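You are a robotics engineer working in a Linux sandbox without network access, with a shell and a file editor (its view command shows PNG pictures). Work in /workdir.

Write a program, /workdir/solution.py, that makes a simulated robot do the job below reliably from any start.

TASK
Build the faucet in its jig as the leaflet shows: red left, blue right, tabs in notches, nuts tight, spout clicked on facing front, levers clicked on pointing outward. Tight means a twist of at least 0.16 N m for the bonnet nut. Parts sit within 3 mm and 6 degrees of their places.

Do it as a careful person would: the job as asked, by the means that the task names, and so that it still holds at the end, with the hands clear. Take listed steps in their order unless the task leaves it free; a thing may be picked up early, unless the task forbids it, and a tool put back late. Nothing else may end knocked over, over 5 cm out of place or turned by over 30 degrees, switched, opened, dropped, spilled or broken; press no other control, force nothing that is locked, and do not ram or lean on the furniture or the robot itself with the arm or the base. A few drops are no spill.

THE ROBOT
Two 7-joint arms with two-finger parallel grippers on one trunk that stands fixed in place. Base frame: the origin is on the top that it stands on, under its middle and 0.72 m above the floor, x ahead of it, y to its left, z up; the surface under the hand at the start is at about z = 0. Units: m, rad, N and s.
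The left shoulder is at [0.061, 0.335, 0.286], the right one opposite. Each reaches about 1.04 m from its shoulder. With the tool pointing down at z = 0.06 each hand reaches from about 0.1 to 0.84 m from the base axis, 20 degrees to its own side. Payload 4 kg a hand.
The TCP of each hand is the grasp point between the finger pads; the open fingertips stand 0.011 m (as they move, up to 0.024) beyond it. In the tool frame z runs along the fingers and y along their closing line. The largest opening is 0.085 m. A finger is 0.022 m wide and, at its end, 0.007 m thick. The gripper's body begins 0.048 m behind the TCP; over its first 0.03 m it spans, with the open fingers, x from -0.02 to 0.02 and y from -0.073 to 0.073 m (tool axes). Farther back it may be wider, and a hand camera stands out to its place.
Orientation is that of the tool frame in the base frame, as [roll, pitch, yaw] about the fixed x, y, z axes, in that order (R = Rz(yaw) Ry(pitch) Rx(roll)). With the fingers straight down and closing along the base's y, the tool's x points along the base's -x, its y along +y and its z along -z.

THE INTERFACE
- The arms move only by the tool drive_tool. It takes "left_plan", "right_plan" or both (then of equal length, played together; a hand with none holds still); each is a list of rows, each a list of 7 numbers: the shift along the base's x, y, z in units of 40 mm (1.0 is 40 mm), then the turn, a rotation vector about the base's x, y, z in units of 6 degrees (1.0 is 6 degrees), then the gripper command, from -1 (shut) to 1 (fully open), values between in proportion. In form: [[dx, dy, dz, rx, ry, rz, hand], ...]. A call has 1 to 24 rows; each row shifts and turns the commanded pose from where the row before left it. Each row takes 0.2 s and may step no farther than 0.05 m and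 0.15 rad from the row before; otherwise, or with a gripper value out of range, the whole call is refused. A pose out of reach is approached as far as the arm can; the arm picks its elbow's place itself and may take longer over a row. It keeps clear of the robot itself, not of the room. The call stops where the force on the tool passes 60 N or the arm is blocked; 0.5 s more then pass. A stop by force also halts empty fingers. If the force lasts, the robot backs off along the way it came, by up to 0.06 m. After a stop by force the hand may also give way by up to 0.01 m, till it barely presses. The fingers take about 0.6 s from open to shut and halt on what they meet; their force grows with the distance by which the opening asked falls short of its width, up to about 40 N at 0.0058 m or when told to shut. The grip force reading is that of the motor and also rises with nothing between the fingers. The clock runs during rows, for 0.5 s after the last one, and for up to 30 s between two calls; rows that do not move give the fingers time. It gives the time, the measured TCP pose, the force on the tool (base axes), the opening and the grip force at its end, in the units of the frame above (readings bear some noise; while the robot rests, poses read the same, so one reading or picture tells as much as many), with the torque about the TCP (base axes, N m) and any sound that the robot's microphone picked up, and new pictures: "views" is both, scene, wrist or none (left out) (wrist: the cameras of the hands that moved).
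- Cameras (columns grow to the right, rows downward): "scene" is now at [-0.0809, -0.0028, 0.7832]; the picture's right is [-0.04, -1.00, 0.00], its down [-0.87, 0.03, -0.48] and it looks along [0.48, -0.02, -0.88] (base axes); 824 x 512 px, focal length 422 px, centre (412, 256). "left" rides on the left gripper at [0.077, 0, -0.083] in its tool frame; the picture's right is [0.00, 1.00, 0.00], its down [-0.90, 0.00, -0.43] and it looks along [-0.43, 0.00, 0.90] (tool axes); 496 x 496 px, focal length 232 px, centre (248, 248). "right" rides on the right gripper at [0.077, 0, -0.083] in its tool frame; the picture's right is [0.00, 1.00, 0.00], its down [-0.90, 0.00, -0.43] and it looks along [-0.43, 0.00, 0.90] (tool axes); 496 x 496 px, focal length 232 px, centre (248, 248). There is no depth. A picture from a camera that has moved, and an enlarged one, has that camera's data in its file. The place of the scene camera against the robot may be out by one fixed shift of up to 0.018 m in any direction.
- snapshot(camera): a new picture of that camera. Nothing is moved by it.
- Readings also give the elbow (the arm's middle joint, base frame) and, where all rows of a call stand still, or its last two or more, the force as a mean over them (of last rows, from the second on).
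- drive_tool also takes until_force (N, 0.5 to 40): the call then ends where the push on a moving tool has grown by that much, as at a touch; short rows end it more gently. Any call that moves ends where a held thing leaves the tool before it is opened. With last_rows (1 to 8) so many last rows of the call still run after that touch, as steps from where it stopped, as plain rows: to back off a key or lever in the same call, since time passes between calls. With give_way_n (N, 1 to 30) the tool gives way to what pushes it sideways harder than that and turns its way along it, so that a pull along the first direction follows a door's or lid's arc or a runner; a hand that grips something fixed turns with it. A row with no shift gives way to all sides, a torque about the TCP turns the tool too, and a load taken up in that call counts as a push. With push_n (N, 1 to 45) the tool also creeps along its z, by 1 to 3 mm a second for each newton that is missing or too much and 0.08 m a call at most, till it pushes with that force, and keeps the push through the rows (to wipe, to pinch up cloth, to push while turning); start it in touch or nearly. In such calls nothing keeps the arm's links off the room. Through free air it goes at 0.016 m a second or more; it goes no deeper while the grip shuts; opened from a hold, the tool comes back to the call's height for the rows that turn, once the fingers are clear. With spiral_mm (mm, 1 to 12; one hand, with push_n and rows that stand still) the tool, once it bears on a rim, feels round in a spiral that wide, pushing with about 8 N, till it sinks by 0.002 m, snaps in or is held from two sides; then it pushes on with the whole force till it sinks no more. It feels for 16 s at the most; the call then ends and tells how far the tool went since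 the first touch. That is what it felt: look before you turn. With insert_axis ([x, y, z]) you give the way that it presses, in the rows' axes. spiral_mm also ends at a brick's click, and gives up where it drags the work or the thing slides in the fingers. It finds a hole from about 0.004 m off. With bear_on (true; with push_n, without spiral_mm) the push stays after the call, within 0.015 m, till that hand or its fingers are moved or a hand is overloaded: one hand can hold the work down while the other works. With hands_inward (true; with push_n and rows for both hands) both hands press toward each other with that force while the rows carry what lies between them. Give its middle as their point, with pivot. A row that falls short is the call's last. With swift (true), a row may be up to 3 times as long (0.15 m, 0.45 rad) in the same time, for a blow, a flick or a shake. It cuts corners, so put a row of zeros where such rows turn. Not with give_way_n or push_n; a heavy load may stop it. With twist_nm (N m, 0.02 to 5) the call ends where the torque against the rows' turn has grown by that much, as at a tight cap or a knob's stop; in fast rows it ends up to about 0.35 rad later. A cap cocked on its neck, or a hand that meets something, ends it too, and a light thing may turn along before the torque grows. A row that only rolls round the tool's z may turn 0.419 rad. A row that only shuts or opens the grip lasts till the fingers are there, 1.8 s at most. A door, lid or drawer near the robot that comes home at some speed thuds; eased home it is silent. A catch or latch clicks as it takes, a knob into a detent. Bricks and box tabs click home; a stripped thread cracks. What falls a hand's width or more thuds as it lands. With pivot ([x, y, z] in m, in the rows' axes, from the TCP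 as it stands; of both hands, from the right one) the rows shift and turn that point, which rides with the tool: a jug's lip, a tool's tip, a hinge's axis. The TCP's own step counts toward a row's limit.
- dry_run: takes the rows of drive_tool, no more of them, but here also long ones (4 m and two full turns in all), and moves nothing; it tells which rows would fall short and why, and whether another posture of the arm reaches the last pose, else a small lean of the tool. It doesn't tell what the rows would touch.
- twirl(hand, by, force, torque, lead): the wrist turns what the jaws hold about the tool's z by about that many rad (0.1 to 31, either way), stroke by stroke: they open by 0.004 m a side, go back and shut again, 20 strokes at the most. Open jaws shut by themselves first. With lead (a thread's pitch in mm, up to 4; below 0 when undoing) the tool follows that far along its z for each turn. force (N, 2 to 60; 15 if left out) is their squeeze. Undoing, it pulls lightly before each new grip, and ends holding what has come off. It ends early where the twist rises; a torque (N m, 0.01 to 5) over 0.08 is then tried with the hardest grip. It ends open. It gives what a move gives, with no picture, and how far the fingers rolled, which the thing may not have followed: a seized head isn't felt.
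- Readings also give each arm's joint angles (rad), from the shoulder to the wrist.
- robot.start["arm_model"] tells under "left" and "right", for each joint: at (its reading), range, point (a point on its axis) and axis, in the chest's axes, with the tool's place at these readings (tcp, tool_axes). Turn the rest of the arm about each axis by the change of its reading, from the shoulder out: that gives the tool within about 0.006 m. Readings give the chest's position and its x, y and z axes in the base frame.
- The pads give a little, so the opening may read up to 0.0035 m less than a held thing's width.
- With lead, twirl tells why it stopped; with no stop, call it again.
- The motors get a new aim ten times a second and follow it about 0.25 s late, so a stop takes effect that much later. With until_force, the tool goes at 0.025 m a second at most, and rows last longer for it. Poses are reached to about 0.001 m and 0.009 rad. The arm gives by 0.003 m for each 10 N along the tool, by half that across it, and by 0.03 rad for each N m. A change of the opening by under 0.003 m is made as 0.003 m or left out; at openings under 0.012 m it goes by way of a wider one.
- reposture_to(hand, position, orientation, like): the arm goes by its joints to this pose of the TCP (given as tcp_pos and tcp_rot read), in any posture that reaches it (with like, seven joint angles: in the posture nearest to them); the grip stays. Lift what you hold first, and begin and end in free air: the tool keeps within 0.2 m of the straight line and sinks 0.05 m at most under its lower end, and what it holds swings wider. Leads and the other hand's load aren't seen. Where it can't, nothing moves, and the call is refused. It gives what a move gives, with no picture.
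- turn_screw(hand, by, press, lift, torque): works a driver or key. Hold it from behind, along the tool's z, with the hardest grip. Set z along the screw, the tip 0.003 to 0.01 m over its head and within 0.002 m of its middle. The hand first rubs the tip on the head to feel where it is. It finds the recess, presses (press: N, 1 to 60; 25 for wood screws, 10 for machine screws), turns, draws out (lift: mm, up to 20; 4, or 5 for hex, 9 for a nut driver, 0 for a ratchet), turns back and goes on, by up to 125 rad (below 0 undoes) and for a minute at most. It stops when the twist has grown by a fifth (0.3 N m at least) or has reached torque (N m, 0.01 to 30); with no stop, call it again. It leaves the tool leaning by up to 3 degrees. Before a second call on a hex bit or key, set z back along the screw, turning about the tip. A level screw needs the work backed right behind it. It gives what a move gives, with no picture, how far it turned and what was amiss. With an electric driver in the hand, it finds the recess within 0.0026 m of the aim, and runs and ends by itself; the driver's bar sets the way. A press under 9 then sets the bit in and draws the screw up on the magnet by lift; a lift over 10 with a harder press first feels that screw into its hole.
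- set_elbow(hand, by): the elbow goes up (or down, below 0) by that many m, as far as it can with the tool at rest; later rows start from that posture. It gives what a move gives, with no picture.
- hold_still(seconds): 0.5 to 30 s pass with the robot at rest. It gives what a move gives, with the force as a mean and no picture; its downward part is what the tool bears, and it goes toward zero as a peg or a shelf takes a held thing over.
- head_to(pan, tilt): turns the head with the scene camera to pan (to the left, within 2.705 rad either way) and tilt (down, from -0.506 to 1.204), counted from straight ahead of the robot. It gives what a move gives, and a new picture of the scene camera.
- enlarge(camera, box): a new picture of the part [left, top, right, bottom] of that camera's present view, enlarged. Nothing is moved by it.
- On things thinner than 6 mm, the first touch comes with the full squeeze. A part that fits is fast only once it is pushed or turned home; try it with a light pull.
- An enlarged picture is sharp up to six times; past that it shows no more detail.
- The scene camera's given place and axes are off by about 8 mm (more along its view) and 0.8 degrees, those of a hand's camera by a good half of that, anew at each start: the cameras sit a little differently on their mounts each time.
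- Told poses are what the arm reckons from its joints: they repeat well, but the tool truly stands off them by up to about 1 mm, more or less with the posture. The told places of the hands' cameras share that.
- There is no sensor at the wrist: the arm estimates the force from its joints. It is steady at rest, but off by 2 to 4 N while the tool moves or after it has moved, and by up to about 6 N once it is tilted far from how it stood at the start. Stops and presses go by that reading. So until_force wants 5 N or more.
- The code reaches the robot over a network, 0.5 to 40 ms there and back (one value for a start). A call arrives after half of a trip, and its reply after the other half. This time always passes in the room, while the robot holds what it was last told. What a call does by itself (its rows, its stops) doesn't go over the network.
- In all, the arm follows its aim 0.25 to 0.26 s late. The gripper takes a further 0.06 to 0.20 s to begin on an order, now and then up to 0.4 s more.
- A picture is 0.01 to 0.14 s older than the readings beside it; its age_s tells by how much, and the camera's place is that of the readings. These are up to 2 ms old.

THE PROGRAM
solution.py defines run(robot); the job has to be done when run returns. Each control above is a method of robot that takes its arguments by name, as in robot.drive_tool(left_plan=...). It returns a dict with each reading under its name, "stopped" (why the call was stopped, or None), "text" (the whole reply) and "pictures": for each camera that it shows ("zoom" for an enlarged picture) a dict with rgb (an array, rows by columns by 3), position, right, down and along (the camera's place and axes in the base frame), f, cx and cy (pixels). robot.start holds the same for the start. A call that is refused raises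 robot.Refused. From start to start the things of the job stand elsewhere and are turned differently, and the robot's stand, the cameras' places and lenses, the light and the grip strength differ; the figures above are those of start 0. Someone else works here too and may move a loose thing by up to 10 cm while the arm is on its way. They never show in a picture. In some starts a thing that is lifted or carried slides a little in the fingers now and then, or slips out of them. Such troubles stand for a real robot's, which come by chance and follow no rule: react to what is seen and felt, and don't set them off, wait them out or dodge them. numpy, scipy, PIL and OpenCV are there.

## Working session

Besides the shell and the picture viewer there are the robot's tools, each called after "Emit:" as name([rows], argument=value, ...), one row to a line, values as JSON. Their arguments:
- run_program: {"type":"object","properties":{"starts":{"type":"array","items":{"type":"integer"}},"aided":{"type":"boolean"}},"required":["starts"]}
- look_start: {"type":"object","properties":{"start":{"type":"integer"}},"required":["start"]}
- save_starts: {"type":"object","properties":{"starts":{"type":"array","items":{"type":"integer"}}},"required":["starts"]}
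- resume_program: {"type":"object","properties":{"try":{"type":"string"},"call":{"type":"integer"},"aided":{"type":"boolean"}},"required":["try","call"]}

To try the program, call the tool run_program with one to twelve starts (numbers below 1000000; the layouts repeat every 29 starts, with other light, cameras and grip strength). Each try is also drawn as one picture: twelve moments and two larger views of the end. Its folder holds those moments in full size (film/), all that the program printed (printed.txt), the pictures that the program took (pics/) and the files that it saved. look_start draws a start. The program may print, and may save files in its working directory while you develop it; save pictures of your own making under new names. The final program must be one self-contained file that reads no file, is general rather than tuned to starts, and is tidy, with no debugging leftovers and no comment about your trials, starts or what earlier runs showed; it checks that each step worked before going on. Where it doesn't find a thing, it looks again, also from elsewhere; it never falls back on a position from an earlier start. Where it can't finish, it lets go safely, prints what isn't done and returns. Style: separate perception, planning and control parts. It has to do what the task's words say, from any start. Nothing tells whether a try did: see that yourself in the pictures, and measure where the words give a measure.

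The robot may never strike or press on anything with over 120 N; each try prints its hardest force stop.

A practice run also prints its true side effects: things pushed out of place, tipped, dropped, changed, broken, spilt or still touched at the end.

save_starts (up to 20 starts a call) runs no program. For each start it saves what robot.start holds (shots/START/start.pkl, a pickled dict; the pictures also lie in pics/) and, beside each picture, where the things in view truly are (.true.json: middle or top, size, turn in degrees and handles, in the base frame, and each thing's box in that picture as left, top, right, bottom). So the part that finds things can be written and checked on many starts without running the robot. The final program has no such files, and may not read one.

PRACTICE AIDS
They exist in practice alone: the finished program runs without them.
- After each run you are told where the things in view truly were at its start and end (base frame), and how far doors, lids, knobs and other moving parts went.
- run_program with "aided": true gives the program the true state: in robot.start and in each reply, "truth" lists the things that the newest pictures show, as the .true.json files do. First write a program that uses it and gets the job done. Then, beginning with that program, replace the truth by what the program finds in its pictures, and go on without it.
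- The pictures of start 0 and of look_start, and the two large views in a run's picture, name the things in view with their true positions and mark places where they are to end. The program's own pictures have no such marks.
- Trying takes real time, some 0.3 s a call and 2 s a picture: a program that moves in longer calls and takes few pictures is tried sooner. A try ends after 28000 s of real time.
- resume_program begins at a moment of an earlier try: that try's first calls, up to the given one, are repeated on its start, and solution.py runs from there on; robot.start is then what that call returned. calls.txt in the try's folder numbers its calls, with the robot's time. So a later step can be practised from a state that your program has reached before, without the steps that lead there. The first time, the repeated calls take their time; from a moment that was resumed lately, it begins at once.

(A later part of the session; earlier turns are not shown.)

```bash
cd /workdir && cat src/d_planning.py && cat t_plan.py
```

```text
# ======================================================================================
# Planning: the leaflet's steps, grasps, viewpoints and routes.
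# ======================================================================================

DOWN = np.diag([-1.0, 1.0, -1.0, 1.0])      # the tool with its fingers straight down
BACK_OFF = 45.0                             # the hand comes in from this far along its own axis


@dataclass
class Place:
    """Where a part belongs on the body. Heights count from where it is home."""
    name: str
    kind: str
    home: np.ndarray       # its pose in the body's frame
    period: float          # it may be turned by multiples of this; at will, if 0
    entry: float           # above this height it is free of what it goes on
    engaged: float         # below this height it has found its way
    push: float            # the force with which the fingers push it on, N
    finish: str = ''       # 'press' home, press till it goes 'click', or 'screw' tight

    def poses(self, world):
        spins = around(round(360 / self.period)) if self.period else around(24)
        return [world.body.pose @ self.home @ turn(z=spin) for spin in spins]

    def error(self, world, pose):
        """How far a pose is off: sideways, in height, leaning, and turned."""
        local = inverse(world.body.pose @ self.home) @ pose
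        turned = wrap(heading(levelled(local)[:3, 0]), self.period) if self.period else 0.0
        return np.hypot(*local[:2, 3]), local[2, 3], lean(local), turned

    def nearest(self, world, pose):
        """The home pose that is least turned from a pose."""
        home = world.body.pose @ self.home
        spin = heading(levelled(inverse(home) @ pose)[:3, 0])
        return home @ turn(z=spin - self.error(world, pose)[3])

    def holds(self, world, pose):
        sideways, height, leaning, _ = self.error(world, pose)
        return sideways < 3.5 and -4 < height < self.engaged + 1.5 and leaning < 12

    def is_met(self, world, pose):
        sideways, height, leaning, turned = self.error(world, pose)
        return sideways < 2.6 and abs(height) < 2.4 and leaning < 6 and abs(turned) < 5.5


def leaflet_steps():
    """The steps in their order; the order within one is free."""
    sides = (('left', 'red', -SEAT_X, 180), ('right', 'blue', SEAT_X, 0))

    def pair(kind, height, *details, spin=lambda outward: 0):
        return [Place(f'{side} {kind.split()[-1]}', kind.format(colour), shift(x, 0, height) @ turn(z=spin(outward)),
                      *details) for side, colour, x, outward in sides]
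    return [pair('{} cartridge', DECK_TOP, 180, 26, 15, 18, 'press', spin=lambda outward: 90),
            pair('ring', 90, 0, 34, 4, 6),
            pair('nut', 81, 0, 43, 8.5, 6, 'screw'),
            [Place('collar', 'collar', shift(0, 0, DECK_TOP), 0, 40, 5, 6)],
            pair('bell', DECK_TOP, 0, 60, 4, 6),
            [Place('lift rod', 'rod', shift(0, GUIDE_Y, DECK_TOP), 0, 24, 6, 6)],
            [Place('spout', 'spout', shift(0, 0, 86) @ turn(z=-90), 360, 18, 7, 22, 'click')],
            pair('{} lever', 113.5, 360, 11, 4.5, 12, 'click', spin=lambda outward: outward)]


def to_state(pose, near):
    """A tool pose as position, swing of its axis from straight down, and twist near a value."""
    swing = unit(np.cross(-UP, pose[:3, 2])) * angle_between(pose[:3, 2], -UP)
    twist = heading((turn(*-swing) @ pose @ DOWN)[:3, 0])
    return np.r_[pose[:3, 3], swing[:2], near + wrap(twist - near)]


def to_pose(state):
    return shift(*state[:3]) @ turn(*state[3:5]) @ turn(z=state[5]) @ DOWN


class Reach:
    """Which tool poses an arm takes with ease."""

    def __init__(self, start, hand):
        model = start['arm_model'][hand]
        joints = np.array(model['point']) * 1000
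        self.side = 1 if hand == 'left' else -1
        self.shoulder = joints[1] @ start['chest axes'] + np.array(start['chest position']) * 1000
        self.upper, self.lower = np.linalg.norm(joints[[3, 5]] - joints[[1, 3]], axis=1)
        self.wrist = np.linalg.norm(np.array(model['tcp']) * 1000 - joints[5])

    def arm_line(self, pose):
        return pose[:3, 3] - self.wrist * pose[:3, 2] - self.shoulder

    def state(self, pose, last_joint=0.0):
        """The state of a pose, on the branch of twist that goes with that angle of the last joint."""
        return to_state(pose, heading(self.arm_line(pose)) + self.side * (180 - last_joint))

    def strain(self, pose):
        """A cost that grows toward the arm's limits; infinite beyond them."""
        line = self.arm_line(pose)
        span = np.linalg.norm(line)
        slack = self.upper + self.lower - 6 - span
        if slack < 0 or span < 255 or pose[2, 2] > -0.4:
            return np.inf
        along = (span ** 2 + self.upper ** 2 - self.lower ** 2) / (2 * span)
        elbow = along * line / span + np.sqrt(self.upper ** 2 - along ** 2) * unit(UP - line * line[2] / span ** 2)
        bend = angle_between(line - elbow, pose[:3, 2])
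        roll = abs(self.state(pose)[5] - heading(line) - self.side * 180)
        if bend > 114 or roll > 160:
            return np.inf
        return 2 * ramp(slack, 30, 0) + 2 * ramp(bend, 100, 114) + 2 * ramp(roll, 125, 160) + roll / 400


@functools.cache
def hand_points(opening):
    """Points on the hand, and the extra room that each wants: none at the fingertips."""
    points = gripper_shape(opening).points
    return points, 7 * ramp(-points[:, 2], 10, 130)


def room(things, points, margins=0.0):
    """The least distance of the points from the things, up to 15 mm."""
    return min((thing.distance(points) - margins).clip(None, 15).min() for thing in things)


def headroom(world, points, margins=0.0):
    return (points[:, 2] - world.floor(points) - margins).min()


def hand_room(world, things, tool, opening):
    """The hand's distance from the things, and from the floor."""
    points, margins = hand_points(round(opening))
    points = apply(tool, points)
    return min(room(things, points, margins * 0.999), 8), headroom(world, points, margins)


def access(world, reach, part, pose, grasp, width):
    """The cost of the hand's coming to, gripping and leaving a part at a pose, and the opening for it."""
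    tool = pose @ grasp
    strain = reach.strain(tool) + reach.strain(tool @ shift(z=-BACK_OFF)) / 2
    if strain == np.inf:
        return np.inf, None
    others, itself = world.things(but=part), Thing(part.shape, pose)
    near = [t for t in others if np.linalg.norm(t.middle - tool[:3, 3]) < t.shape.radius + 330]
    shut, floor = hand_room(world, near, tool, width)
    if shut < 0.8 or floor < 0.6 or hand_room(world, [itself], tool, width + 2)[0] < -1.5:
        return np.inf, None
    shut = min(shut, *(hand_room(world, near, shift(z=lift) @ tool, width)[0] for lift in (15, 35)))
    best = 0.0, None
    for gap in (7, 4.5, 3):
        opening = max(width + 2 * gap, 14)
        gaps = [hand_room(world, near, tool @ shift(z=-back), opening)[0] for back in (0, 10, 24, BACK_OFF)]
        own = hand_room(world, [itself], tool @ shift(z=-8), opening)[0] + 2
        best = max(best, (min(shut, gap + 1, own, *gaps), opening), key=lambda item: item[0])
        if best[0] >= gap - 1.5:
            break
    if best[0] < 0.8:
        return np.inf, None
    tilt = angle_between(tool[:3, 2], -UP)
    return strain + tilt / 40 + 0.35 * max(5 - best[0], 0) ** 2 + 1.5 * max(2 - floor, 0), best[1]


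@dataclass
class Grasp:
    pose: np.ndarray       # of the tool, in the part's frame
    width: float
    pitch: float           # between the tool's axis and the part's
    cost: float


def grasps(part):
    """The ways to take a part, best first."""
    waist = part.kind.waist
    level = heading(part.pose[2, :3]) if lean(part.pose) > 8 else 0.0
    spins = waist.spins or level + around(24)
    axis = np.linspace(waist.low, waist.high, 30)
    anchor = min(waist.tip + 10, (max(waist.tip, waist.low) + waist.high) / 2)
    found = []
    for pitch in (0, 10, 20, 30, 40, 50, 60, 75, 90, 105, 120, 135, 150, 180):
        for sign, spin, less in itertools.product((1, -1) if pitch % 180 else (1,), spins, (0, 1.3, 3, 5.5, 8, 10.5)):
            depth = anchor - waist.tip - less
            pose = shift(z=anchor) @ turn(z=spin) @ turn(y=sign * pitch) @ DOWN
            on_pad = apply(inverse(pose), np.outer(axis, UP))
            covered = np.mean((np.abs(on_pad[:, 0]) < 10.5) & (on_pad[:, 2] < depth - 0.3)) * (waist.high - waist.low)
            wanted = min(waist.high - max(waist.tip, waist.low), 16)
            if covered > 0.45 * wanted and (part.pose @ pose)[2, 2] < -0.4:
                cost = pitch / 25 + 4 * max(1 - covered / wanted, 0) + 0.12 * less
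                if len(waist.spins) == 4:
                    cost += 1.5 * waist.spins.index(spin)
                elif 'cartridge' in part.kind.name:
                    cost += abs(wrap(spin, 180)) / 60
                found.append(Grasp(pose @ shift(z=depth - fingertip(waist.width)), waist.width, pitch, cost))
    if 'cartridge' in part.kind.name and lean(part.pose) > 70:
        for sign, roll, swing in itertools.product((1, -1), (0, 10, -10, 20, -20, 30, -30), (6, 3.5)):
            pose = shift(z=30) @ turn(z=level + roll) @ turn(y=90) @ turn(z=90 * sign) @ DOWN
            found.append(Grasp(pose @ shift(z=swing - fingertip(60)), 60, 90, 6 + abs(roll) / 20 - swing / 3))
    return sorted(found, key=lambda grasp: grasp.cost)


@dataclass
class Transfer:
    grasp: Grasp
    opening: float         # of the fingers on the way in
    goal: np.ndarray       # where the part goes
    release: float         # the opening with which it is let go
    cost: float


def plan_transfer(world, reach, part, options, goals_of, allowed=lambda transfer: True):
    """The cheapest way to take a part with one of the grasps and to put it at one of that grasp's goals.

    goals_of(grasp) lists (cost, pose of the part).
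    """
    best, limit = None, np.inf
    for grasp in options:
        if grasp.cost > limit:
            break
        if grasp.cost + reach.strain(part.pose @ grasp.pose) >= limit:
            continue
        goals = sorted(((cost + reach.strain(goal @ grasp.pose), cost, goal) for cost, goal in goals_of(grasp)),
                       key=lambda item: item[0])
        if not goals or grasp.cost + goals[0][0] >= limit:
            continue
        taking, opening = access(world, reach, part, part.pose, grasp.pose, grasp.width)
        for least, cost, goal in goals[:24]:
            if grasp.cost + taking + least >= limit:
                break
            leaving, release = access(world, reach, part, shift(z=2) @ goal, grasp.pose, grasp.width)
            transfer = Transfer(grasp, opening, goal, release, grasp.cost + taking + cost + leaving)
            if transfer.cost - 0.3 < limit and transfer.cost < np.inf and allowed(transfer):
                best, limit = transfer, transfer.cost - 0.6
    return best


def plan_mounting(world, reach, part, place, allowed=lambda transfer: True):
    options = [grasp for grasp in grasps(part) if grasp.pitch <= part.kind.waist.pitch]
    return plan_transfer(world, reach, part, options, lambda grasp: [(0, pose) for pose in place.poses(world)], allowed)


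def free_spots(world, reach, part, count=3):
    """Places on the mat or the table near it with most room round them."""
    spots = apply(world.board.pose, [(x, y, 0) for x in range(-240, 241, 30) for y in (-215, -60, -20, 20, 60)])
    others = [thing.points for thing in world.things(but=part) if thing is not world.leaflet]
    others = np.concatenate(others)[:, :2]
    costs = [-min(np.linalg.norm(others - spot[:2], axis=1).min(), 90)
             + abs(np.linalg.norm(spot[:2] - reach.shoulder[:2]) - 430) / 6 for spot in spots]
    chosen = []
    for spot in spots[np.argsort(costs)]:
        if len(chosen) < count and all(np.linalg.norm(spot - other) > 80 for other in chosen):
            chosen.append(spot)
    return chosen


def plan_standing(world, reach, part, allowed=lambda transfer: True):
    """Stand a part upright in a free spot."""
    goals = [(rank, world.resting(part.shape, turn(z=spin), spot))
             for rank, spot in enumerate(free_spots(world, reach, part)) for spin in around(12)]
    options = [grasp for grasp in grasps(part) if grasp.pitch <= 60]
    return plan_transfer(world, reach, part, options, lambda grasp: goals, allowed)


def plan_laying(world, reach, part, then, allowed=lambda transfer: True):
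    """Lay a part down in a free spot, so that then(part as laid) has a plan."""
    if 70 < lean(part.pose) < 110:
        lying = [placed(part.pose, 0)]
    else:
        lying = [pose for pose in part.kind.tumbles if 80 < lean(pose) < 100][:1]
    goals = [(rank, world.resting(part.shape, turn(z=spin) @ pose, spot))
             for rank, spot in enumerate(free_spots(world, reach, part, 2)) for spin in around(8) for pose in lying]

    @functools.cache
    def onward(index):
        first = part.pose
        part.pose = goals[index][1]
        plan = then()
        part.pose = first
        return plan.cost if plan else np.inf
    goals = [(cost + onward(index), pose) for index, (cost, pose) in enumerate(goals)]
    return plan_transfer(world, reach, part, grasps(part), lambda grasp: goals, allowed)


def plan_step(world, reach, part, place, allowed=lambda transfer: True):
    """The next move toward a part's place, and whether that move mounts it."""
    direct = plan_mounting(world, reach, part, place, allowed)
    can_stand = part.kind.name not in ('rod', 'spout')
    if direct and (direct.cost < 9 or not can_stand or hasattr(part, 'staged')):
        return direct, True
    standing = plan_standing(world, reach, part, allowed) if can_stand else None
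    if direct and (not standing or direct.cost < standing.cost + 3):
        return direct, True
    if standing and standing.cost < 14:
        return standing, False
    then = functools.partial(plan_standing, world, reach, part) if can_stand else functools.partial(
        plan_mounting, world, reach, part, place)
    laying = plan_laying(world, reach, part, then, allowed)
    return (laying if laying and (not standing or laying.cost < standing.cost + 8) else standing), False


def plan_touch(world, reach, part, point):
    """A pose in which the shut fingers bear on a point from above."""
    tools = [to_pose([*point + [0, 0, fingertip(0)], 0, 0, twist]) for twist in around(24)]
    costs = [reach.strain(tool) - hand_room(world, world.things(but=part), shift(z=-4) @ tool, 0)[0] for tool in tools]
    return tools[int(np.argmin(costs))]


def plan_views(world, reach, mount, thing, now, radius, count=2, avoid=()):
    """Tool poses from which the hand's camera sees a thing from different sides."""
    target, others = thing.middle, world.things(but=thing)
    facing = apply(thing.pose, thing.shape.points[::max(len(thing.shape.points) // 40, 1)])
    height = max(facing[:, 2].max() + 75, 185)
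    tools = np.array([placed(turn(z=twist) @ DOWN, [*target[:2], height] + move)
                      for twist in around(12) for move in grid(240, 48, (0, 60, 120))])
    cameras = tools @ mount
    rays = target - cameras[:, :3, 3]
    local = np.einsum('nij,ni->nj', cameras[:, :3, :3], rays)
    usable = (np.abs(local[:, :2]) + 0.8 * radius < 1.05 * local[:, 2:]).all(1)
    tools, cameras, rays = tools[usable], cameras[usable], rays[usable]
    fixed = np.linalg.norm(rays, axis=1) / 120 + np.abs(angle_between(rays, -UP) - 20) / 15
    chosen, taken = [], [target - eye for eye in avoid]
    for _ in range(count):
        costs = fixed + np.linalg.norm(tools[:, :3, 3] - now[:3, 3], axis=1) / 400 + angle_between(tools[:, :3, 0], now[:3, 0]) / 120
        for ray in taken:
            costs = costs + 6 * ramp(angle_between(rays, ray), 36, 8)
        best = np.inf, None
        for index in np.argsort(costs):
            if costs[index] > best[0] - 0.3:
                break
            cost = costs[index] + reach.strain(tools[index])
            if cost < best[0] and min(hand_room(world, others + [thing], tools[index], 85)) >= 8:
                hidden = np.any([other.hides(facing, cameras[index, :3, 3])
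                                 for other in [*others, Thing(gripper_shape(85), tools[index])]], axis=0)
                best = min(best, (cost + 6 * hidden.mean(), index))
        if best[1] is not None:
            now = tools[best[1]]
            chosen.append(now)
            taken.append(rays[best[1]])
    return chosen


def between(first, second, step, angle):
    """States evenly spaced from one to the other, the first left out."""
    count = max(np.linalg.norm(second[:3] - first[:3]) / step, np.linalg.norm(second[3:] - first[3:]) / angle, 1)
    return np.linspace(first, second, int(np.ceil(count)) + 1)[1:]


def plan_route(world, reach, start, goal, opening, part=None, in_hand=None):
    """Corners of a free way from one state to another: up, across and down."""
    things = world.things(but=part)

    def clearance(state):
        tool = to_pose(state)
        gaps = list(hand_room(world, things, tool, opening))
        if part:
            points = apply(tool @ in_hand, part.shape.points)
            gaps += [room(things, points), headroom(world, points)]
        return min(gaps)

    def raised(state, height):
        state = np.r_[state[:2], max(state[2], height), state[3:]]
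        while np.linalg.norm(reach.arm_line(to_pose(state))) > reach.upper + reach.lower - 4:
            state[:2] -= 4 * unit(reach.arm_line(to_pose(state))[:2])
        return state

    def is_free(corners, wanted):
        for first, second in itertools.pairwise(corners):
            for state in between(first, second, 12, 7):
                least = min(wanted, *(gap - 1 + np.linalg.norm((state - end) * [1, 1, 0.1, 1, 1, 1]) / 12
                                      for gap, end in ends))
                if clearance(state) < least or np.linalg.norm(reach.arm_line(to_pose(state))) < 250:
                    return False
        return True

    ends = [(clearance(state), state) for state in (start, goal)]
    hub = np.array([reach.shoulder[0] + 290, reach.shoulder[1] * 0.45, 0])
    if np.linalg.norm(goal - start) < 25 and is_free([start, goal], 4):
        return [goal]
    for wanted, lift in itertools.product((7.5, 3), range(0, 240, 30)):
        height = max(start[2], goal[2], 130) + lift
        for via in ([], [raised(np.r_[hub, start[3:]], height), raised(np.r_[hub, goal[3:]], height)]):
            corners = [start, raised(start, height), *via, raised(goal, height), goal]
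            if is_free(corners, wanted):
                return [second for first, second in itertools.pairwise(corners) if np.linalg.norm(second - first) > 0.5]
    return None
from dev import *
import json
def layout(s):
    T={}
    for c in ['scene','left','right']:
        for x in json.load(open(f'shots/{s}/pics/000_{c}.true.json'))['things']: T[x['name'],tuple(x['centre'])]=x
    T=list(T.values());b=[t for t in T if 'board' in t['name']][0]
    w=World();w.put_board(shift(b['centre'][0]*1000,b['centre'][1]*1000)@turn(z=b['yaw']))
    for t in T:
        n=NAME.get(t['name'])
        if not n: continue
        k=KINDS[n];c=np.array(t['centre'])*1000;loc=apply(inverse(w.board.pose),c)
        if t['tilt']<1: P=tpose(n,t);P[2,3]=round(t['foot_top_z'][0]*1000)
        else:
            if 'lever' in n: A=turn(z=t['yaw']+YAW0.get(n,0))@turn(y=t['tilt'])
            elif 'cart' in n: A=turn(z=t['yaw']-90)@turn(y=90)@turn(z=90)
            else: A=w.board.pose@turn(z=-90 if loc[1]<-135 else 180)@turn(y=t['tilt'])
            P=placed(A,0);P=placed(P,c-apply(P,k.shape.middle))
        w.loose.append(Part(k,P))
    return w
if __name__=='__main__':
  for s in map(int,sys.argv[1:]):
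    w=layout(s);st=pickle.load(open(f'shots/{s}/start.pkl','rb'));reach=Reach(st,'left' if w.body.pose[1,1]<0 else 'right');out=[];t0=time.time()
    for place in [p for step in leaflet_steps() for p in step]:
        c=[p for p in w.loose if p.kind.name==place.kind]
        if not c: out.append(place.name+' unseen');continue
        part=min(c,key=lambda p:np.linalg.norm(p.middle-(w.body.pose@place.home)[:3,3]));o=''
        for k in range(4):
            tr,m=plan_step(w,reach,part,place)
            if tr is None: o+=' NONE';break
            if not m or tr.cost>4 or k: o+=f" {'M' if m else 'S'}{tr.cost:.0f}/p{tr.grasp.pitch}/t{angle_between((part.pose@tr.grasp.pose)[:3,2],-UP):.0f}/g{(tr.opening-tr.grasp.width)/2:.0f},{(tr.release-tr.grasp.width)/2:.0f}"
            part.pose=tr.goal;part.staged=True
            if m: break
        part.pose=w.body.pose@place.home;w.loose.remove(part);w.mounted.append(part)
        if o: out.append(place.name+o)
    print(s,round(time.time()-t0),'; '.join(out),flush=True)
```

```bash
cd /workdir && cat src/c_perception.py
```

```text
# ======================================================================================
# Perception: the shapes are searched for in pictures, then fitted to the edges there.
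# ======================================================================================

LEAST_QUALITY = 0.25     # a fit that scores less is not taken for the part


class Lens:
    """What is learnt about a camera: how it sits on its mount, and its colour cast."""

    def __init__(self):
        self.offset = np.eye(4)
        self.gains = np.ones(3, np.float32)


class View:
    """A picture with its camera's data. `hand` is the gripper that may hide things in it."""

    def __init__(self, picture, lens, hand=None):
        self.rgb, self.lens, self.hand = picture['rgb'], lens, hand
        self.told = shift(*np.multiply(picture['position'], 1000))
        self.told[:3, :3] = np.transpose([picture['right'], picture['down'], picture['along']])
        self.focal = picture['f']
        self.centre = np.array([picture['cx'], picture['cy']]) - 0.5

    @property
    def pose(self):
        return self.told @ self.lens.offset

    @property
    def eye(self):
        return self.pose[:3, 3]

    def project(self, points):
        local = apply(inverse(self.pose), points)
        return self.focal * local[..., :2] / np.maximum(local[..., 2:], 1) + self.centre

    def covers(self, points, margin=2):
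        pixels = self.project(points)
        return ((pixels > margin) & (pixels < np.array(self.rgb.shape[1::-1]) - 1 - margin)).all(-1)

    def on_level(self, pixels, height):
        """Where the rays through these pixels reach that height."""
        flat = (np.asarray(pixels) - self.centre) / self.focal
        rays = flat @ self.pose[:3, :2].T + self.pose[:3, 2]
        return self.eye + rays * (height - self.eye[2]) / np.minimum(rays[..., 2:], -1e-3)

    def pixel_size(self, point):
        return apply(inverse(self.pose), point)[2] / self.focal

    def reduced(self, factor):
        """This view with coarser pixels."""
        if factor <= 1:
            return self
        view = View.__new__(View)
        view.lens, view.hand, view.told = self.lens, self.hand, self.told
        view.rgb = cv2.resize(self.rgb, None, fx=1 / factor, fy=1 / factor, interpolation=cv2.INTER_AREA)
        view.focal, view.centre = self.focal / factor, (self.centre + 0.5) / factor - 0.5
        return view

    def gradients(self):
        """Products xx, xy and yy of the relative colour gradient."""
        image = cv2.GaussianBlur(np.log(self.rgb.astype(np.float32) + 25), (0, 0), 0.8)
        gx, gy = (cv2.Scharr(image, -1, *order, scale=1 / 32) for order in ((1, 0), (0, 1)))
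        return np.dstack([(gx * gx).mean(2), (gx * gy).mean(2), (gy * gy).mean(2)])

    def materials(self):
        """For each material, how well each pixel fits it."""
        image = cv2.GaussianBlur(self.rgb.astype(np.float32), (0, 0), 0.6) * self.lens.gains + 6
        red, green, blue = np.moveaxis(image, 2, 0)
        warmth = (red - blue) / (red + blue)
        level = cv2.resize(image.max(2), (16, 16), interpolation=cv2.INTER_AREA)
        level = image.max(2) / np.percentile(level, 25)
        maps = np.zeros((9,) + red.shape, np.float32)
        maps[RED] = ramp(red / green, 1.7, 2.1) * ramp(green / blue, 1.9, 1.6)
        maps[BLUE] = ramp(warmth, -0.1, -0.22)
        maps[BRASS] = ramp(green / blue, 1.6, 2.05) * ramp(red / green, 2.6, 2.0)
        maps[WHITE] = ramp(level, 1.15, 1.6) * ramp(image.min(2), 160, 200) * ramp(warmth, 0.14, 0.09)
        maps[DARK] = ramp(level, 0.8, 0.5)
        maps[STEEL] = np.maximum(ramp(warmth, 0.03, 0.08), maps[WHITE]) * ramp(warmth, 0.26, 0.20)
        maps[MAT] = ramp(np.abs(warmth), 0.16, 0.08) * ramp(image.max(2), 200, 160)
        maps[WOOD] = ramp(warmth, 0.1, 0.2)
        return maps


def sample(image, pixels):
    pixels = np.asarray(pixels, np.float32)
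    return cv2.remap(image, pixels[..., 0], pixels[..., 1], cv2.INTER_LINEAR)


def edge_strength(gradients, nx, ny):
    """The gradient across an edge with this normal, less that along it."""
    xx, xy, yy = np.moveaxis(gradients, -1, 0)
    across = xx * nx * nx + 2 * xy * nx * ny + yy * ny * ny
    return np.sqrt(np.maximum(across - 2 * (xx + yy - across), 0))


def saturate(strength, half):
    return strength ** 2 / (strength ** 2 + half ** 2)


def pick_evenly(weights, count):
    """Indices drawn evenly by weight, and the weight that each stands for."""
    total = np.cumsum(weights)
    if not len(total) or total[-1] <= 0:
        return np.zeros(0, int), np.zeros(0)
    drawn = np.searchsorted(total, (np.arange(count) + (np.arange(count) * 0.618) % 1) * total[-1] / count)
    index, times = np.unique(drawn, return_counts=True)
    return index, times * total[-1] / count


def in_sight(points, view, blockers):
    seen = view.covers(points)
    for thing in [*blockers, *([view.hand] if view.hand else [])]:
        seen[seen] = ~thing.hides(points[seen], view.eye)
    return seen


class Outline:
    """The edges of a thing that a view should show: points of its frame, normals and weights."""

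    def __init__(self, thing, view, blockers=(), count=300):
        edges = thing.shape.edges
        eye = apply(inverse(thing.pose), view.eye)
        rays = unit(edges[:, :3] - eye)
        first, second = dot(edges[:, 6:9], rays) < 0, dot(edges[:, 10:13], rays) < 0
        rim = first != second
        keep = rim | (first & thing.shape.creases)
        edges, rays, rim = edges[keep], rays[keep], rim[keep]
        normals = np.cross(edges[:, 3:6], rays)
        lengths = np.linalg.norm(normals, axis=1)
        smooth = ~thing.shape.creases[keep]
        normals[smooth] = edges[smooth, 6:9] + edges[smooth, 10:13]
        facing = np.maximum(dot(edges[:, 6:9], unit(UP @ thing.pose[:3, :3] - rays)),
                            dot(edges[:, 10:13], unit(UP @ thing.pose[:3, :3] - rays)))
        steel = (edges[:, 9] == STEEL) & (edges[:, 13] == STEEL)
        clarity = np.where(steel & (facing < 0.7), 0.4, 1.0)
        clarity[~rim & (dot(edges[:, 6:9], edges[:, 10:13]) > 0.6) & (edges[:, 9] == edges[:, 13])] *= 0.5
        index, weights = pick_evenly(lengths * clarity, count)
        seen = in_sight(apply(thing.pose, edges[index, :3]), view, [thing, *blockers])
        index = index[seen]
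        self.points, self.weights, self.normals = edges[index, :3], weights[seen], unit(normals[index])

    def in_picture(self, pose, view):
        """Pixels of the points, and the edges' normals there."""
        pixels = view.project(apply(pose, self.points))
        rays = unit(self.points - apply(inverse(pose), view.eye))
        along = view.project(apply(pose, self.points + 0.1 * np.cross(self.normals, rays))) - pixels
        return pixels, unit(along[:, ::-1] * [1, -1])


def edge_offsets(view, pixels, normals, reach):
    """For each point: how far along its normal a picture edge lies, and how sure that is."""
    steps = np.arange(-np.ceil(2.5 * reach) - 1, np.ceil(2.5 * reach) + 2)
    profile = edge_strength(sample(view.gradients, pixels[:, None] + steps[:, None] * normals[:, None]),
                            normals[:, :1], normals[:, 1:])
    before, peak, after = profile[:, :-2], profile[:, 1:-1], profile[:, 2:]
    offsets = steps[1:-1] + 0.5 * (after - before) / np.maximum(2 * peak - before - after, 1e-6)
    votes = ((peak > before) & (peak >= after)) * saturate(peak, 0.025)
    votes = votes * np.exp(-0.5 * np.minimum(np.abs(offsets) / reach, 10) ** 2)
    total = votes.sum(1)
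    return (votes * offsets).sum(1) / (total + 1e-9), total / (total + 0.15), votes.max(1)


def fit(thing, views, spread, blockers=(), start=2.0, axes=np.eye(4), lens=None):
    """Move a thing till its outline lies on the edges in the views; tell what share was met.

    spread gives the prior's widths for three shifts and three turns along the given axes, and
    start how far off the outline may be. With a lens, its offset on the mount is fitted too.
    The size is left a little free, so that a blurred edge is not taken for a change of depth.
    """
    pivot = placed(axes, thing.middle)
    local, first_offset = inverse(pivot) @ thing.pose, lens.offset if lens else None
    widths = np.r_[spread, 0.15, [5, 5, 5, 0.7, 0.7, 0.7] if lens else []]
    change = np.zeros(len(widths))

    def put(values):
        size = np.diag([1 + values[6] / thing.shape.radius] * 3 + [1])
        thing.pose = pivot @ shift(*values[:3]) @ turn(*values[3:6]) @ size @ local
        if lens:
            lens.offset = first_offset @ shift(*values[7:10]) @ turn(*values[10:])

    for reach in np.geomspace(start, 0.3, 4):
        outlines = [(view, Outline(thing, view, blockers)) for view in views]
        outlines = [(view, outline) for view, outline in outlines if len(outline.points) > 5]
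        for _ in range(4 if outlines else 0):
            seen = [outline.in_picture(thing.pose, view) for view, outline in outlines]
            offsets, weights, slopes = [], [], []
            for (view, outline), (pixels, normals) in zip(outlines, seen):
                width = max(reach / view.pixel_size(thing.middle), 1.0)
                offset, sure, _ = edge_offsets(view, pixels, normals, width)
                offsets.append(offset)
                weights.append(sure * outline.weights / 4 / width ** 2)
            for probe in np.eye(len(widths)) * 0.05:
                put(change + probe)
                slopes.append(np.concatenate([
                    dot(view.project(apply(thing.pose, outline.points)) - pixels, normals) / 0.05
                    for (view, outline), (pixels, normals) in zip(outlines, seen)]))
            offsets, weights, slopes = np.concatenate(offsets), np.concatenate(weights), np.array(slopes)
            change = change + np.linalg.solve(slopes * weights @ slopes.T + np.diag(widths ** -2.0),
                                              slopes @ (weights * offsets) - change / widths ** 2)
            put(change)
    share = support(thing, outlines)
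    change[6] = 0
    put(change)
    return share


def support(thing, outlines):
    """The share of a thing's outline that lies on picture edges."""
    met, total = 0.0, 1e-6
    for view, outline in outlines:
        width = max(0.4 / view.pixel_size(thing.middle), 1.0)
        met += outline.weights @ edge_offsets(view, *outline.in_picture(thing.pose, view), width)[2]
        total += outline.weights.sum()
    return met / total


class Skin:
    """The faces of a thing that a view should show, with their materials."""

    def __init__(self, thing, view, blockers=(), count=40):
        faces = thing.shape.faces
        rays = unit(faces[:, :3] - apply(inverse(thing.pose), view.eye))
        areas, normals = -dot(faces[:, 3:6], rays), unit(faces[:, 3:6])
        mirrored = (rays - 2 * dot(rays, normals)[:, None] * normals) @ thing.pose[2, :3]
        areas = np.maximum(areas, 0) * ((faces[:, 6] != STEEL) | (mirrored > 0.3))
        drawn = [pick_evenly(areas * (faces[:, 6] == material), count) for material in range(PLAIN + 1, WOOD + 1)]
        index, weights = (np.concatenate(column) for column in zip(*drawn))
        seen = in_sight(apply(thing.pose, faces[index, :3]), view, [thing, *blockers])
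        self.points, self.weights = faces[index[seen], :3], weights[seen]
        self.materials = faces[index[seen], 6].astype(int)


class Evidence:
    """A view at a coarser scale, as maps of materials and of edges in eight directions."""
    PAD = 60

    def __init__(self, view, point, pixel):
        self.view = view.reduced(pixel / view.pixel_size(point))
        edges = [saturate(edge_strength(self.view.gradients, np.cos(a), np.sin(a)), 0.035)
                 for a in np.radians(around(8, 180), dtype=np.float32)]
        edges = [cv2.GaussianBlur(edge, (0, 0), 0.9) for edge in edges]
        self.maps = np.pad(np.r_[self.view.materials(), edges], ((0, 0), (self.PAD,) * 2, (self.PAD,) * 2))

    def read(self, channels, pixels, moves):
        """Map values at the pixels (rows) for each move of all of them (columns)."""
        _, height, width = self.maps.shape
        moves = np.round(np.clip(moves, -self.PAD, self.PAD)).astype(int) @ [1, width]
        cells = np.round(pixels + self.PAD).astype(int) @ [1, width] + channels * height * width
        return self.maps.take(cells[:, None] + moves, mode='clip')


def likeness(thing, evidence, moves, blockers=()):
    """How well edges and materials match for each move of a thing, each from 0 to 1."""
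    edge_sum, edge_weight = np.zeros(len(moves)), 1e-6
    skin_sum, skin_weight = np.zeros((WOOD + 1, len(moves))), np.zeros(WOOD + 1)
    for item in evidence:
        view = item.view
        steps = view.project(thing.middle + moves) - view.project(thing.middle)
        outline, skin = Outline(thing, view, blockers, 110), Skin(thing, view, blockers, 30)
        pixels, normals = outline.in_picture(thing.pose, view)
        channels = WOOD + 1 + np.round(heading(normals) / 22.5).astype(int) % 8
        edge_sum += outline.weights.astype(np.float32) @ item.read(channels, pixels, steps)
        edge_weight += outline.weights.sum()
        shares = (skin.materials == np.arange(WOOD + 1)[:, None]) * skin.weights
        skin_sum += shares.astype(np.float32) @ item.read(
            skin.materials, view.project(apply(thing.pose, skin.points)), steps)
        skin_weight += shares.sum(1)
    say = np.minimum(skin_weight / (40 * len(evidence)), 1)
    say[[DARK, STEEL]] *= 0.5
    matches = 0.1 + 0.9 * skin_sum / (skin_weight[:, None] + 1e-6)
    return edge_sum / edge_weight, np.exp((say @ np.log(matches) + 0.1 * np.log(0.5)) / (say.sum() + 0.1))


def search(shape, poses, evidence, moves, blockers=()):
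    """Try each pose with each move; give the poses' best places as things, best first."""
    found = []
    for pose in poses:
        edges, skin = likeness(Thing(shape, pose), evidence, moves, blockers)
        best = np.argmax(edges * skin)
        found.append((edges[best] * skin[best], Thing(shape, shift(*moves[best]) @ pose)))
    return [thing for _, thing in sorted(found, key=lambda item: -item[0])]


def grid(radius, step, heights=(0,)):
    """Moves that fill a disc, at each of some heights."""
    line = np.arange(-(radius // step), radius // step + 1) * step
    moves = np.array(list(itertools.product(line, line, heights)), float)
    return moves[np.hypot(moves[:, 0], moves[:, 1]) <= radius]


def overlap(first, second):
    """Whether two things would stand in each other."""
    if np.linalg.norm(first.middle - second.middle) > first.shape.radius + second.shape.radius:
        return False
    return sum(np.sum(a.distance(b.points, 0.0) < -1.2) for a, b in ((first, second), (second, first))) > 14


def quality(thing, views, blockers=()):
    """How well a thing shows in the views just where it is said to be, from 0 to 1."""
    evidence = [Evidence(view, thing.middle, 0.5) for view in views]
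    skin = likeness(thing, evidence, np.zeros((1, 3)), blockers)[1][0]
    return skin * support(thing, [(view, Outline(thing, view, blockers)) for view in views])


def locate(kind, views, poses, radius, heights, others, solid=()):
    """The best fit of a kind of part near the poses, as (quality, part).

    The others may hide it; it cannot stand in those that are listed as solid.
    """
    if not views:
        return 0.0, None
    pixel = max(0.6, kind.shape.radius / 50)
    heights, depth = (heights, 3) if len(views) > 1 else ([0], 0.5)
    evidence = [Evidence(view, apply(poses[0], kind.shape.middle), pixel) for view in views]
    found = search(kind.shape, poses, evidence, grid(radius, max(1.5 * pixel, radius / 12), heights))
    best = 0.0, None
    for thing in [t for t in found[:8] if not any(overlap(t, other) for other in solid)][:3]:
        part = Part(kind, thing.pose)
        share = fit(part, views, [3, 3, depth, 6, 6, 10], others, start=2.5 * pixel)
        if lean(part.pose) < 10:
            upright = Part(kind, placed(levelled(part.pose), 0))
            upright.pose[:3, 3] = part.middle - upright.middle
            upright_share = fit(upright, views, [2, 2, depth, 0.05, 0.05, 5], others, start=1.0)
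            if upright_share > 0.93 * share:
                part, share = upright, upright_share
        share *= likeness(part, evidence, np.zeros((1, 3)), others)[1][0]
        if share > best[0] and not any(overlap(part, other) for other in solid):
            best = share, part
    return best


def find_board(world, views, radius, yaws, pixel):
    """Search for the board with its jig round its present pose; tell how well it matches."""
    kit = joined(world.board, world.fixtures, world.body)
    evidence = [Evidence(view, kit.middle, pixel) for view in views]
    kit = search(kit.shape, [kit.pose @ turn(z=yaw) for yaw in yaws], evidence, grid(radius, 1.5 * pixel))[0]
    fit(kit, views, [10, 10, 0.01, 0.01, 0.01, 3], start=2 * pixel)
    world.put_board(kit.pose)
    return likeness(kit, evidence, np.zeros((1, 3)))[1][0]


def balance_colours(world, views):
    """Set the lens's gains so that the mat is grey."""
    spots = apply(world.board.pose, grid(340, 15) + [0, 0, MAT_TOP])
    spots = spots[world.floor(spots) > 0]
    colours = np.concatenate([sample(view.rgb, view.project(spots)[None])[0][view.covers(spots)] for view in views]) + 1.0
    views[0].lens.gains = (1 / np.median(colours / colours.mean(1, keepdims=True), axis=0)).astype(np.float32)


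def calibrate(world, close_views, wide_views):
    """Fit the camera's offset on its mount together with the body, then the board; tell how well."""
    lens, body = close_views[0].lens, world.body
    rows, moves = [], []
    for view in close_views:
        found = search(body.shape, [body.pose], [Evidence(view, body.middle, 0.8)], grid(24, 1.2))[0]
        ray = body.middle - view.eye
        rows.append(np.c_[np.eye(2), -np.c_[np.eye(2), -ray[:2] / ray[2]] @ view.pose[:3, :3]])
        moves.append((found.middle - body.middle)[:2])
    rows, moves = np.concatenate(rows), np.concatenate(moves)
    errors = np.linalg.solve(rows.T @ rows + 0.02 * np.eye(5), rows.T @ moves)
    body.pose, lens.offset = shift(*errors[:2]) @ body.pose, lens.offset @ shift(*errors[2:])
    for start in (3, 1):
        share = fit(body, close_views + wide_views, [3, 3, 0.3, 0.05, 0.05, 2], start=start, lens=lens)
    world.put_board(levelled(placed(body.pose, body.pose[:3, 3] * [1, 1, 0])) @ inverse(JIG), with_body=False)
    board = joined(world.board, world.fixtures)
    fit(board, wide_views, [2, 2, 0.01, 0.01, 0.01, 1.5], [body], start=4)
    world.put_board(board.pose, with_body=False)
    return share


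def unexplained(view, world, known):
    """A mask of the pixels that show none of the known things, nor the board's rim."""
    mask = np.ones(view.rgb.shape[:2], np.uint8)
    for thing in [*known, view.hand]:
        for (solid, _), cloud in zip(thing.shape.pieces, thing.shape.clouds):
            cloud = apply(thing.pose, cloud).reshape(solid.grid.shape)
            for piece in [cloud[:, k:k + 5] for k in range(0, cloud.shape[1] - 1, 4)] if solid.half else [cloud]:
                piece = piece[(piece - view.eye) @ view.pose[:3, 2] > 45]
                if len(piece) > 2:
                    cv2.fillConvexPoly(mask, cv2.convexHull(view.project(piece).astype(np.int32)), 0)
    for inset, height in ((0, 0), (0, MAT_TOP), (8, MAT_TOP)):
        corners = np.c_[np.array([[1, 1], [1, -1], [-1, -1], [-1, 1], [1, 1]]) * (BOARD_HALF - inset), [height] * 5]
        line = apply(world.board.pose, subdivide(corners, np.full(4, 60))[0])
        for pixel_pair in itertools.pairwise(view.project(line).astype(int).tolist()):
            cv2.line(mask, *pixel_pair, 0, 2)
    return cv2.erode(mask, np.ones((5, 5), np.uint8))


def leads(colour, views, masks, count, level):
    """The places at which the views show most of a colour that no known thing accounts for.

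    Steel mirrors what is round it, so for steel any edge counts.
    """
    corners = np.concatenate([view.on_level([[0, 0], [0, 496], [496, 0], [496, 496]], level) for view in views])
    low, high = np.clip([corners.min(0), corners.max(0)], [-200, -450, 0], [950, 450, 0])
    cells = np.dstack([*np.meshgrid(np.arange(low[0], high[0], 1.5), np.arange(low[1], high[1], 1.5))])
    cells = np.dstack([cells, np.full(cells.shape[:2], level)])
    total, seen = np.zeros(cells.shape[:2], np.float32), np.full(cells.shape[:2], 0.3, np.float32)
    for view, mask in zip(views, masks):
        if colour == STEEL:
            signs = ramp(np.sqrt(view.gradients[..., 0] + view.gradients[..., 2]), 0.03, 0.09)
        else:
            signs = view.materials()[colour]
        total += sample(signs * mask, view.project(cells))
        seen += view.covers(cells)
    strength = cv2.GaussianBlur(total / seen, (0, 0), 7 if colour == STEEL else 4)
    places = []
    while len(places) < count and strength.max() > 0.03:
        place = cells.reshape(-1, 3)[strength.argmax()]
        strength[np.linalg.norm(cells - place, axis=2) < 26] = 0
        places.append(place)
    return places


def best_pair(views, point):
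    """Of the views that show a point, the two that show it best and from different sides."""
    def badness(view):
        return np.linalg.norm(view.eye - point) / 300 + (not view.covers(point, 35)) + 2 * view.hand.hides(point[None], view.eye)[0]
    views = sorted([view for view in views if view.covers(point)], key=badness)
    return views[:1] + sorted(views[1:], key=lambda view: badness(view) + max(
        0, 1 - angle_between(view.eye - point, views[0].eye - point) / 20))[:1]


def spot_parts(world, views, wanted, fallen=False):
    """Find the wanted kinds of part in wide views; give those found.

    The board's holders are looked at first. With `fallen`, the parts may lie in any attitude,
    and on the jig too.
    """
    wanted, found = list(wanted), []

    def accept(candidates, least):
        for share, part in sorted(candidates, key=lambda item: -item[0]):
            if share > least and part.kind in wanted and not any(overlap(part, other) for other in found):
                part.share = share
                found.append(part)
                wanted.remove(part.kind)

    def in_holder(kind, holder):
        pose = world.board.pose @ holder
        pair = best_pair(views, apply(pose, kind.shape.middle))
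        share, part = locate(kind, pair, [pose], 2, [0], world.things(), world.loose)
        return (share, part) if part and np.linalg.norm(part.pose[:3, 3] - pose[:3, 3]) < 4 else (0, None)

    def at_lead(kind, place):
        poses = [world.resting(kind.shape, attitude, place) for attitude in kind.rests + kind.tumbles * fallen]
        on_jig = fallen and world.fixtures.distance(place[None])[0] < 15
        return locate(kind, best_pair(views, place), poses, 6 + 0.6 * kind.shape.radius,
                      np.arange(-12, 65 if on_jig else 13, 4), world.things() + found,
                      [world.fixtures, *world.loose, *found])

    accept([in_holder(kind, holder) for kind in dict.fromkeys(wanted) for holder in kind.holders], 1.2 * LEAST_QUALITY)
    for colours in ((RED, BLUE, BRASS, WHITE), (STEEL,), (STEEL,)):
        kinds = [kind for kind in dict.fromkeys(wanted) if kind.colour in colours]
        known = [thing for thing in world.things() + found if not (fallen and thing is world.fixtures)]
        masks = [unexplained(view, world, known) for view in views] if kinds else []
        candidates = []
        for colour in {kind.colour for kind in kinds}:
            count = sum(kind.colour == colour for kind in wanted) + (colour == STEEL) + 1 + 2 * fallen
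            candidates += [at_lead(kind, place) for place in leads(colour, views, masks, count, 28)
                           for kind in kinds if kind.colour == colour]
        accept(candidates, LEAST_QUALITY)
    return found


def refit_body(world, views, but=None):
    """Fit the body with what is mounted on it, as it can shift a little in the jig."""
    faucet = joined(world.body, *[part for part in world.mounted if part is not but])
    others = [thing for thing in [*world.loose, but] if thing]
    share = fit(faucet, views, [1, 1, 0.1, 0.02, 0.02, 0.7], others, start=1.5)
    world.put_body(faucet.pose)
    return share


def fit_in_hand(part, view):
    """Fit a held part, which may have slid or swung between the pads; tell how well it shows."""
    tool, waist = view.hand.pose, part.kind.waist
    expected = part.pose
    spread = [0.7, 0.3, 1.2, 1.0, 2.5, 1.5]
    fit(part, [view], spread, start=1.2, axes=tool)
    share = quality(part, [view])
    pinch = placed(tool, apply(expected, [0, 0, (waist.tip + waist.high) / 2]))
    poses = [pinch @ turn(y=swing) @ inverse(pinch) @ expected for swing in np.arange(-21, 22, 3.5)]
    moves = np.array(list(itertools.product(np.arange(-3, 3.1, 0.75), [0], np.arange(-9, 15, 0.75)))) @ tool[:3, :3].T
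    for slid in search(part.shape, poses, [Evidence(view, part.middle, 0.4)], moves)[:2]:
        fit(slid, [view], [1.5, 0.3, 3, 1.0, 4, 2], start=1.0, axes=tool)
        slid_share = quality(slid, [view]) - 0.04
        if slid_share > share:
            part.pose, share = slid.pose, slid_share
    return share
```

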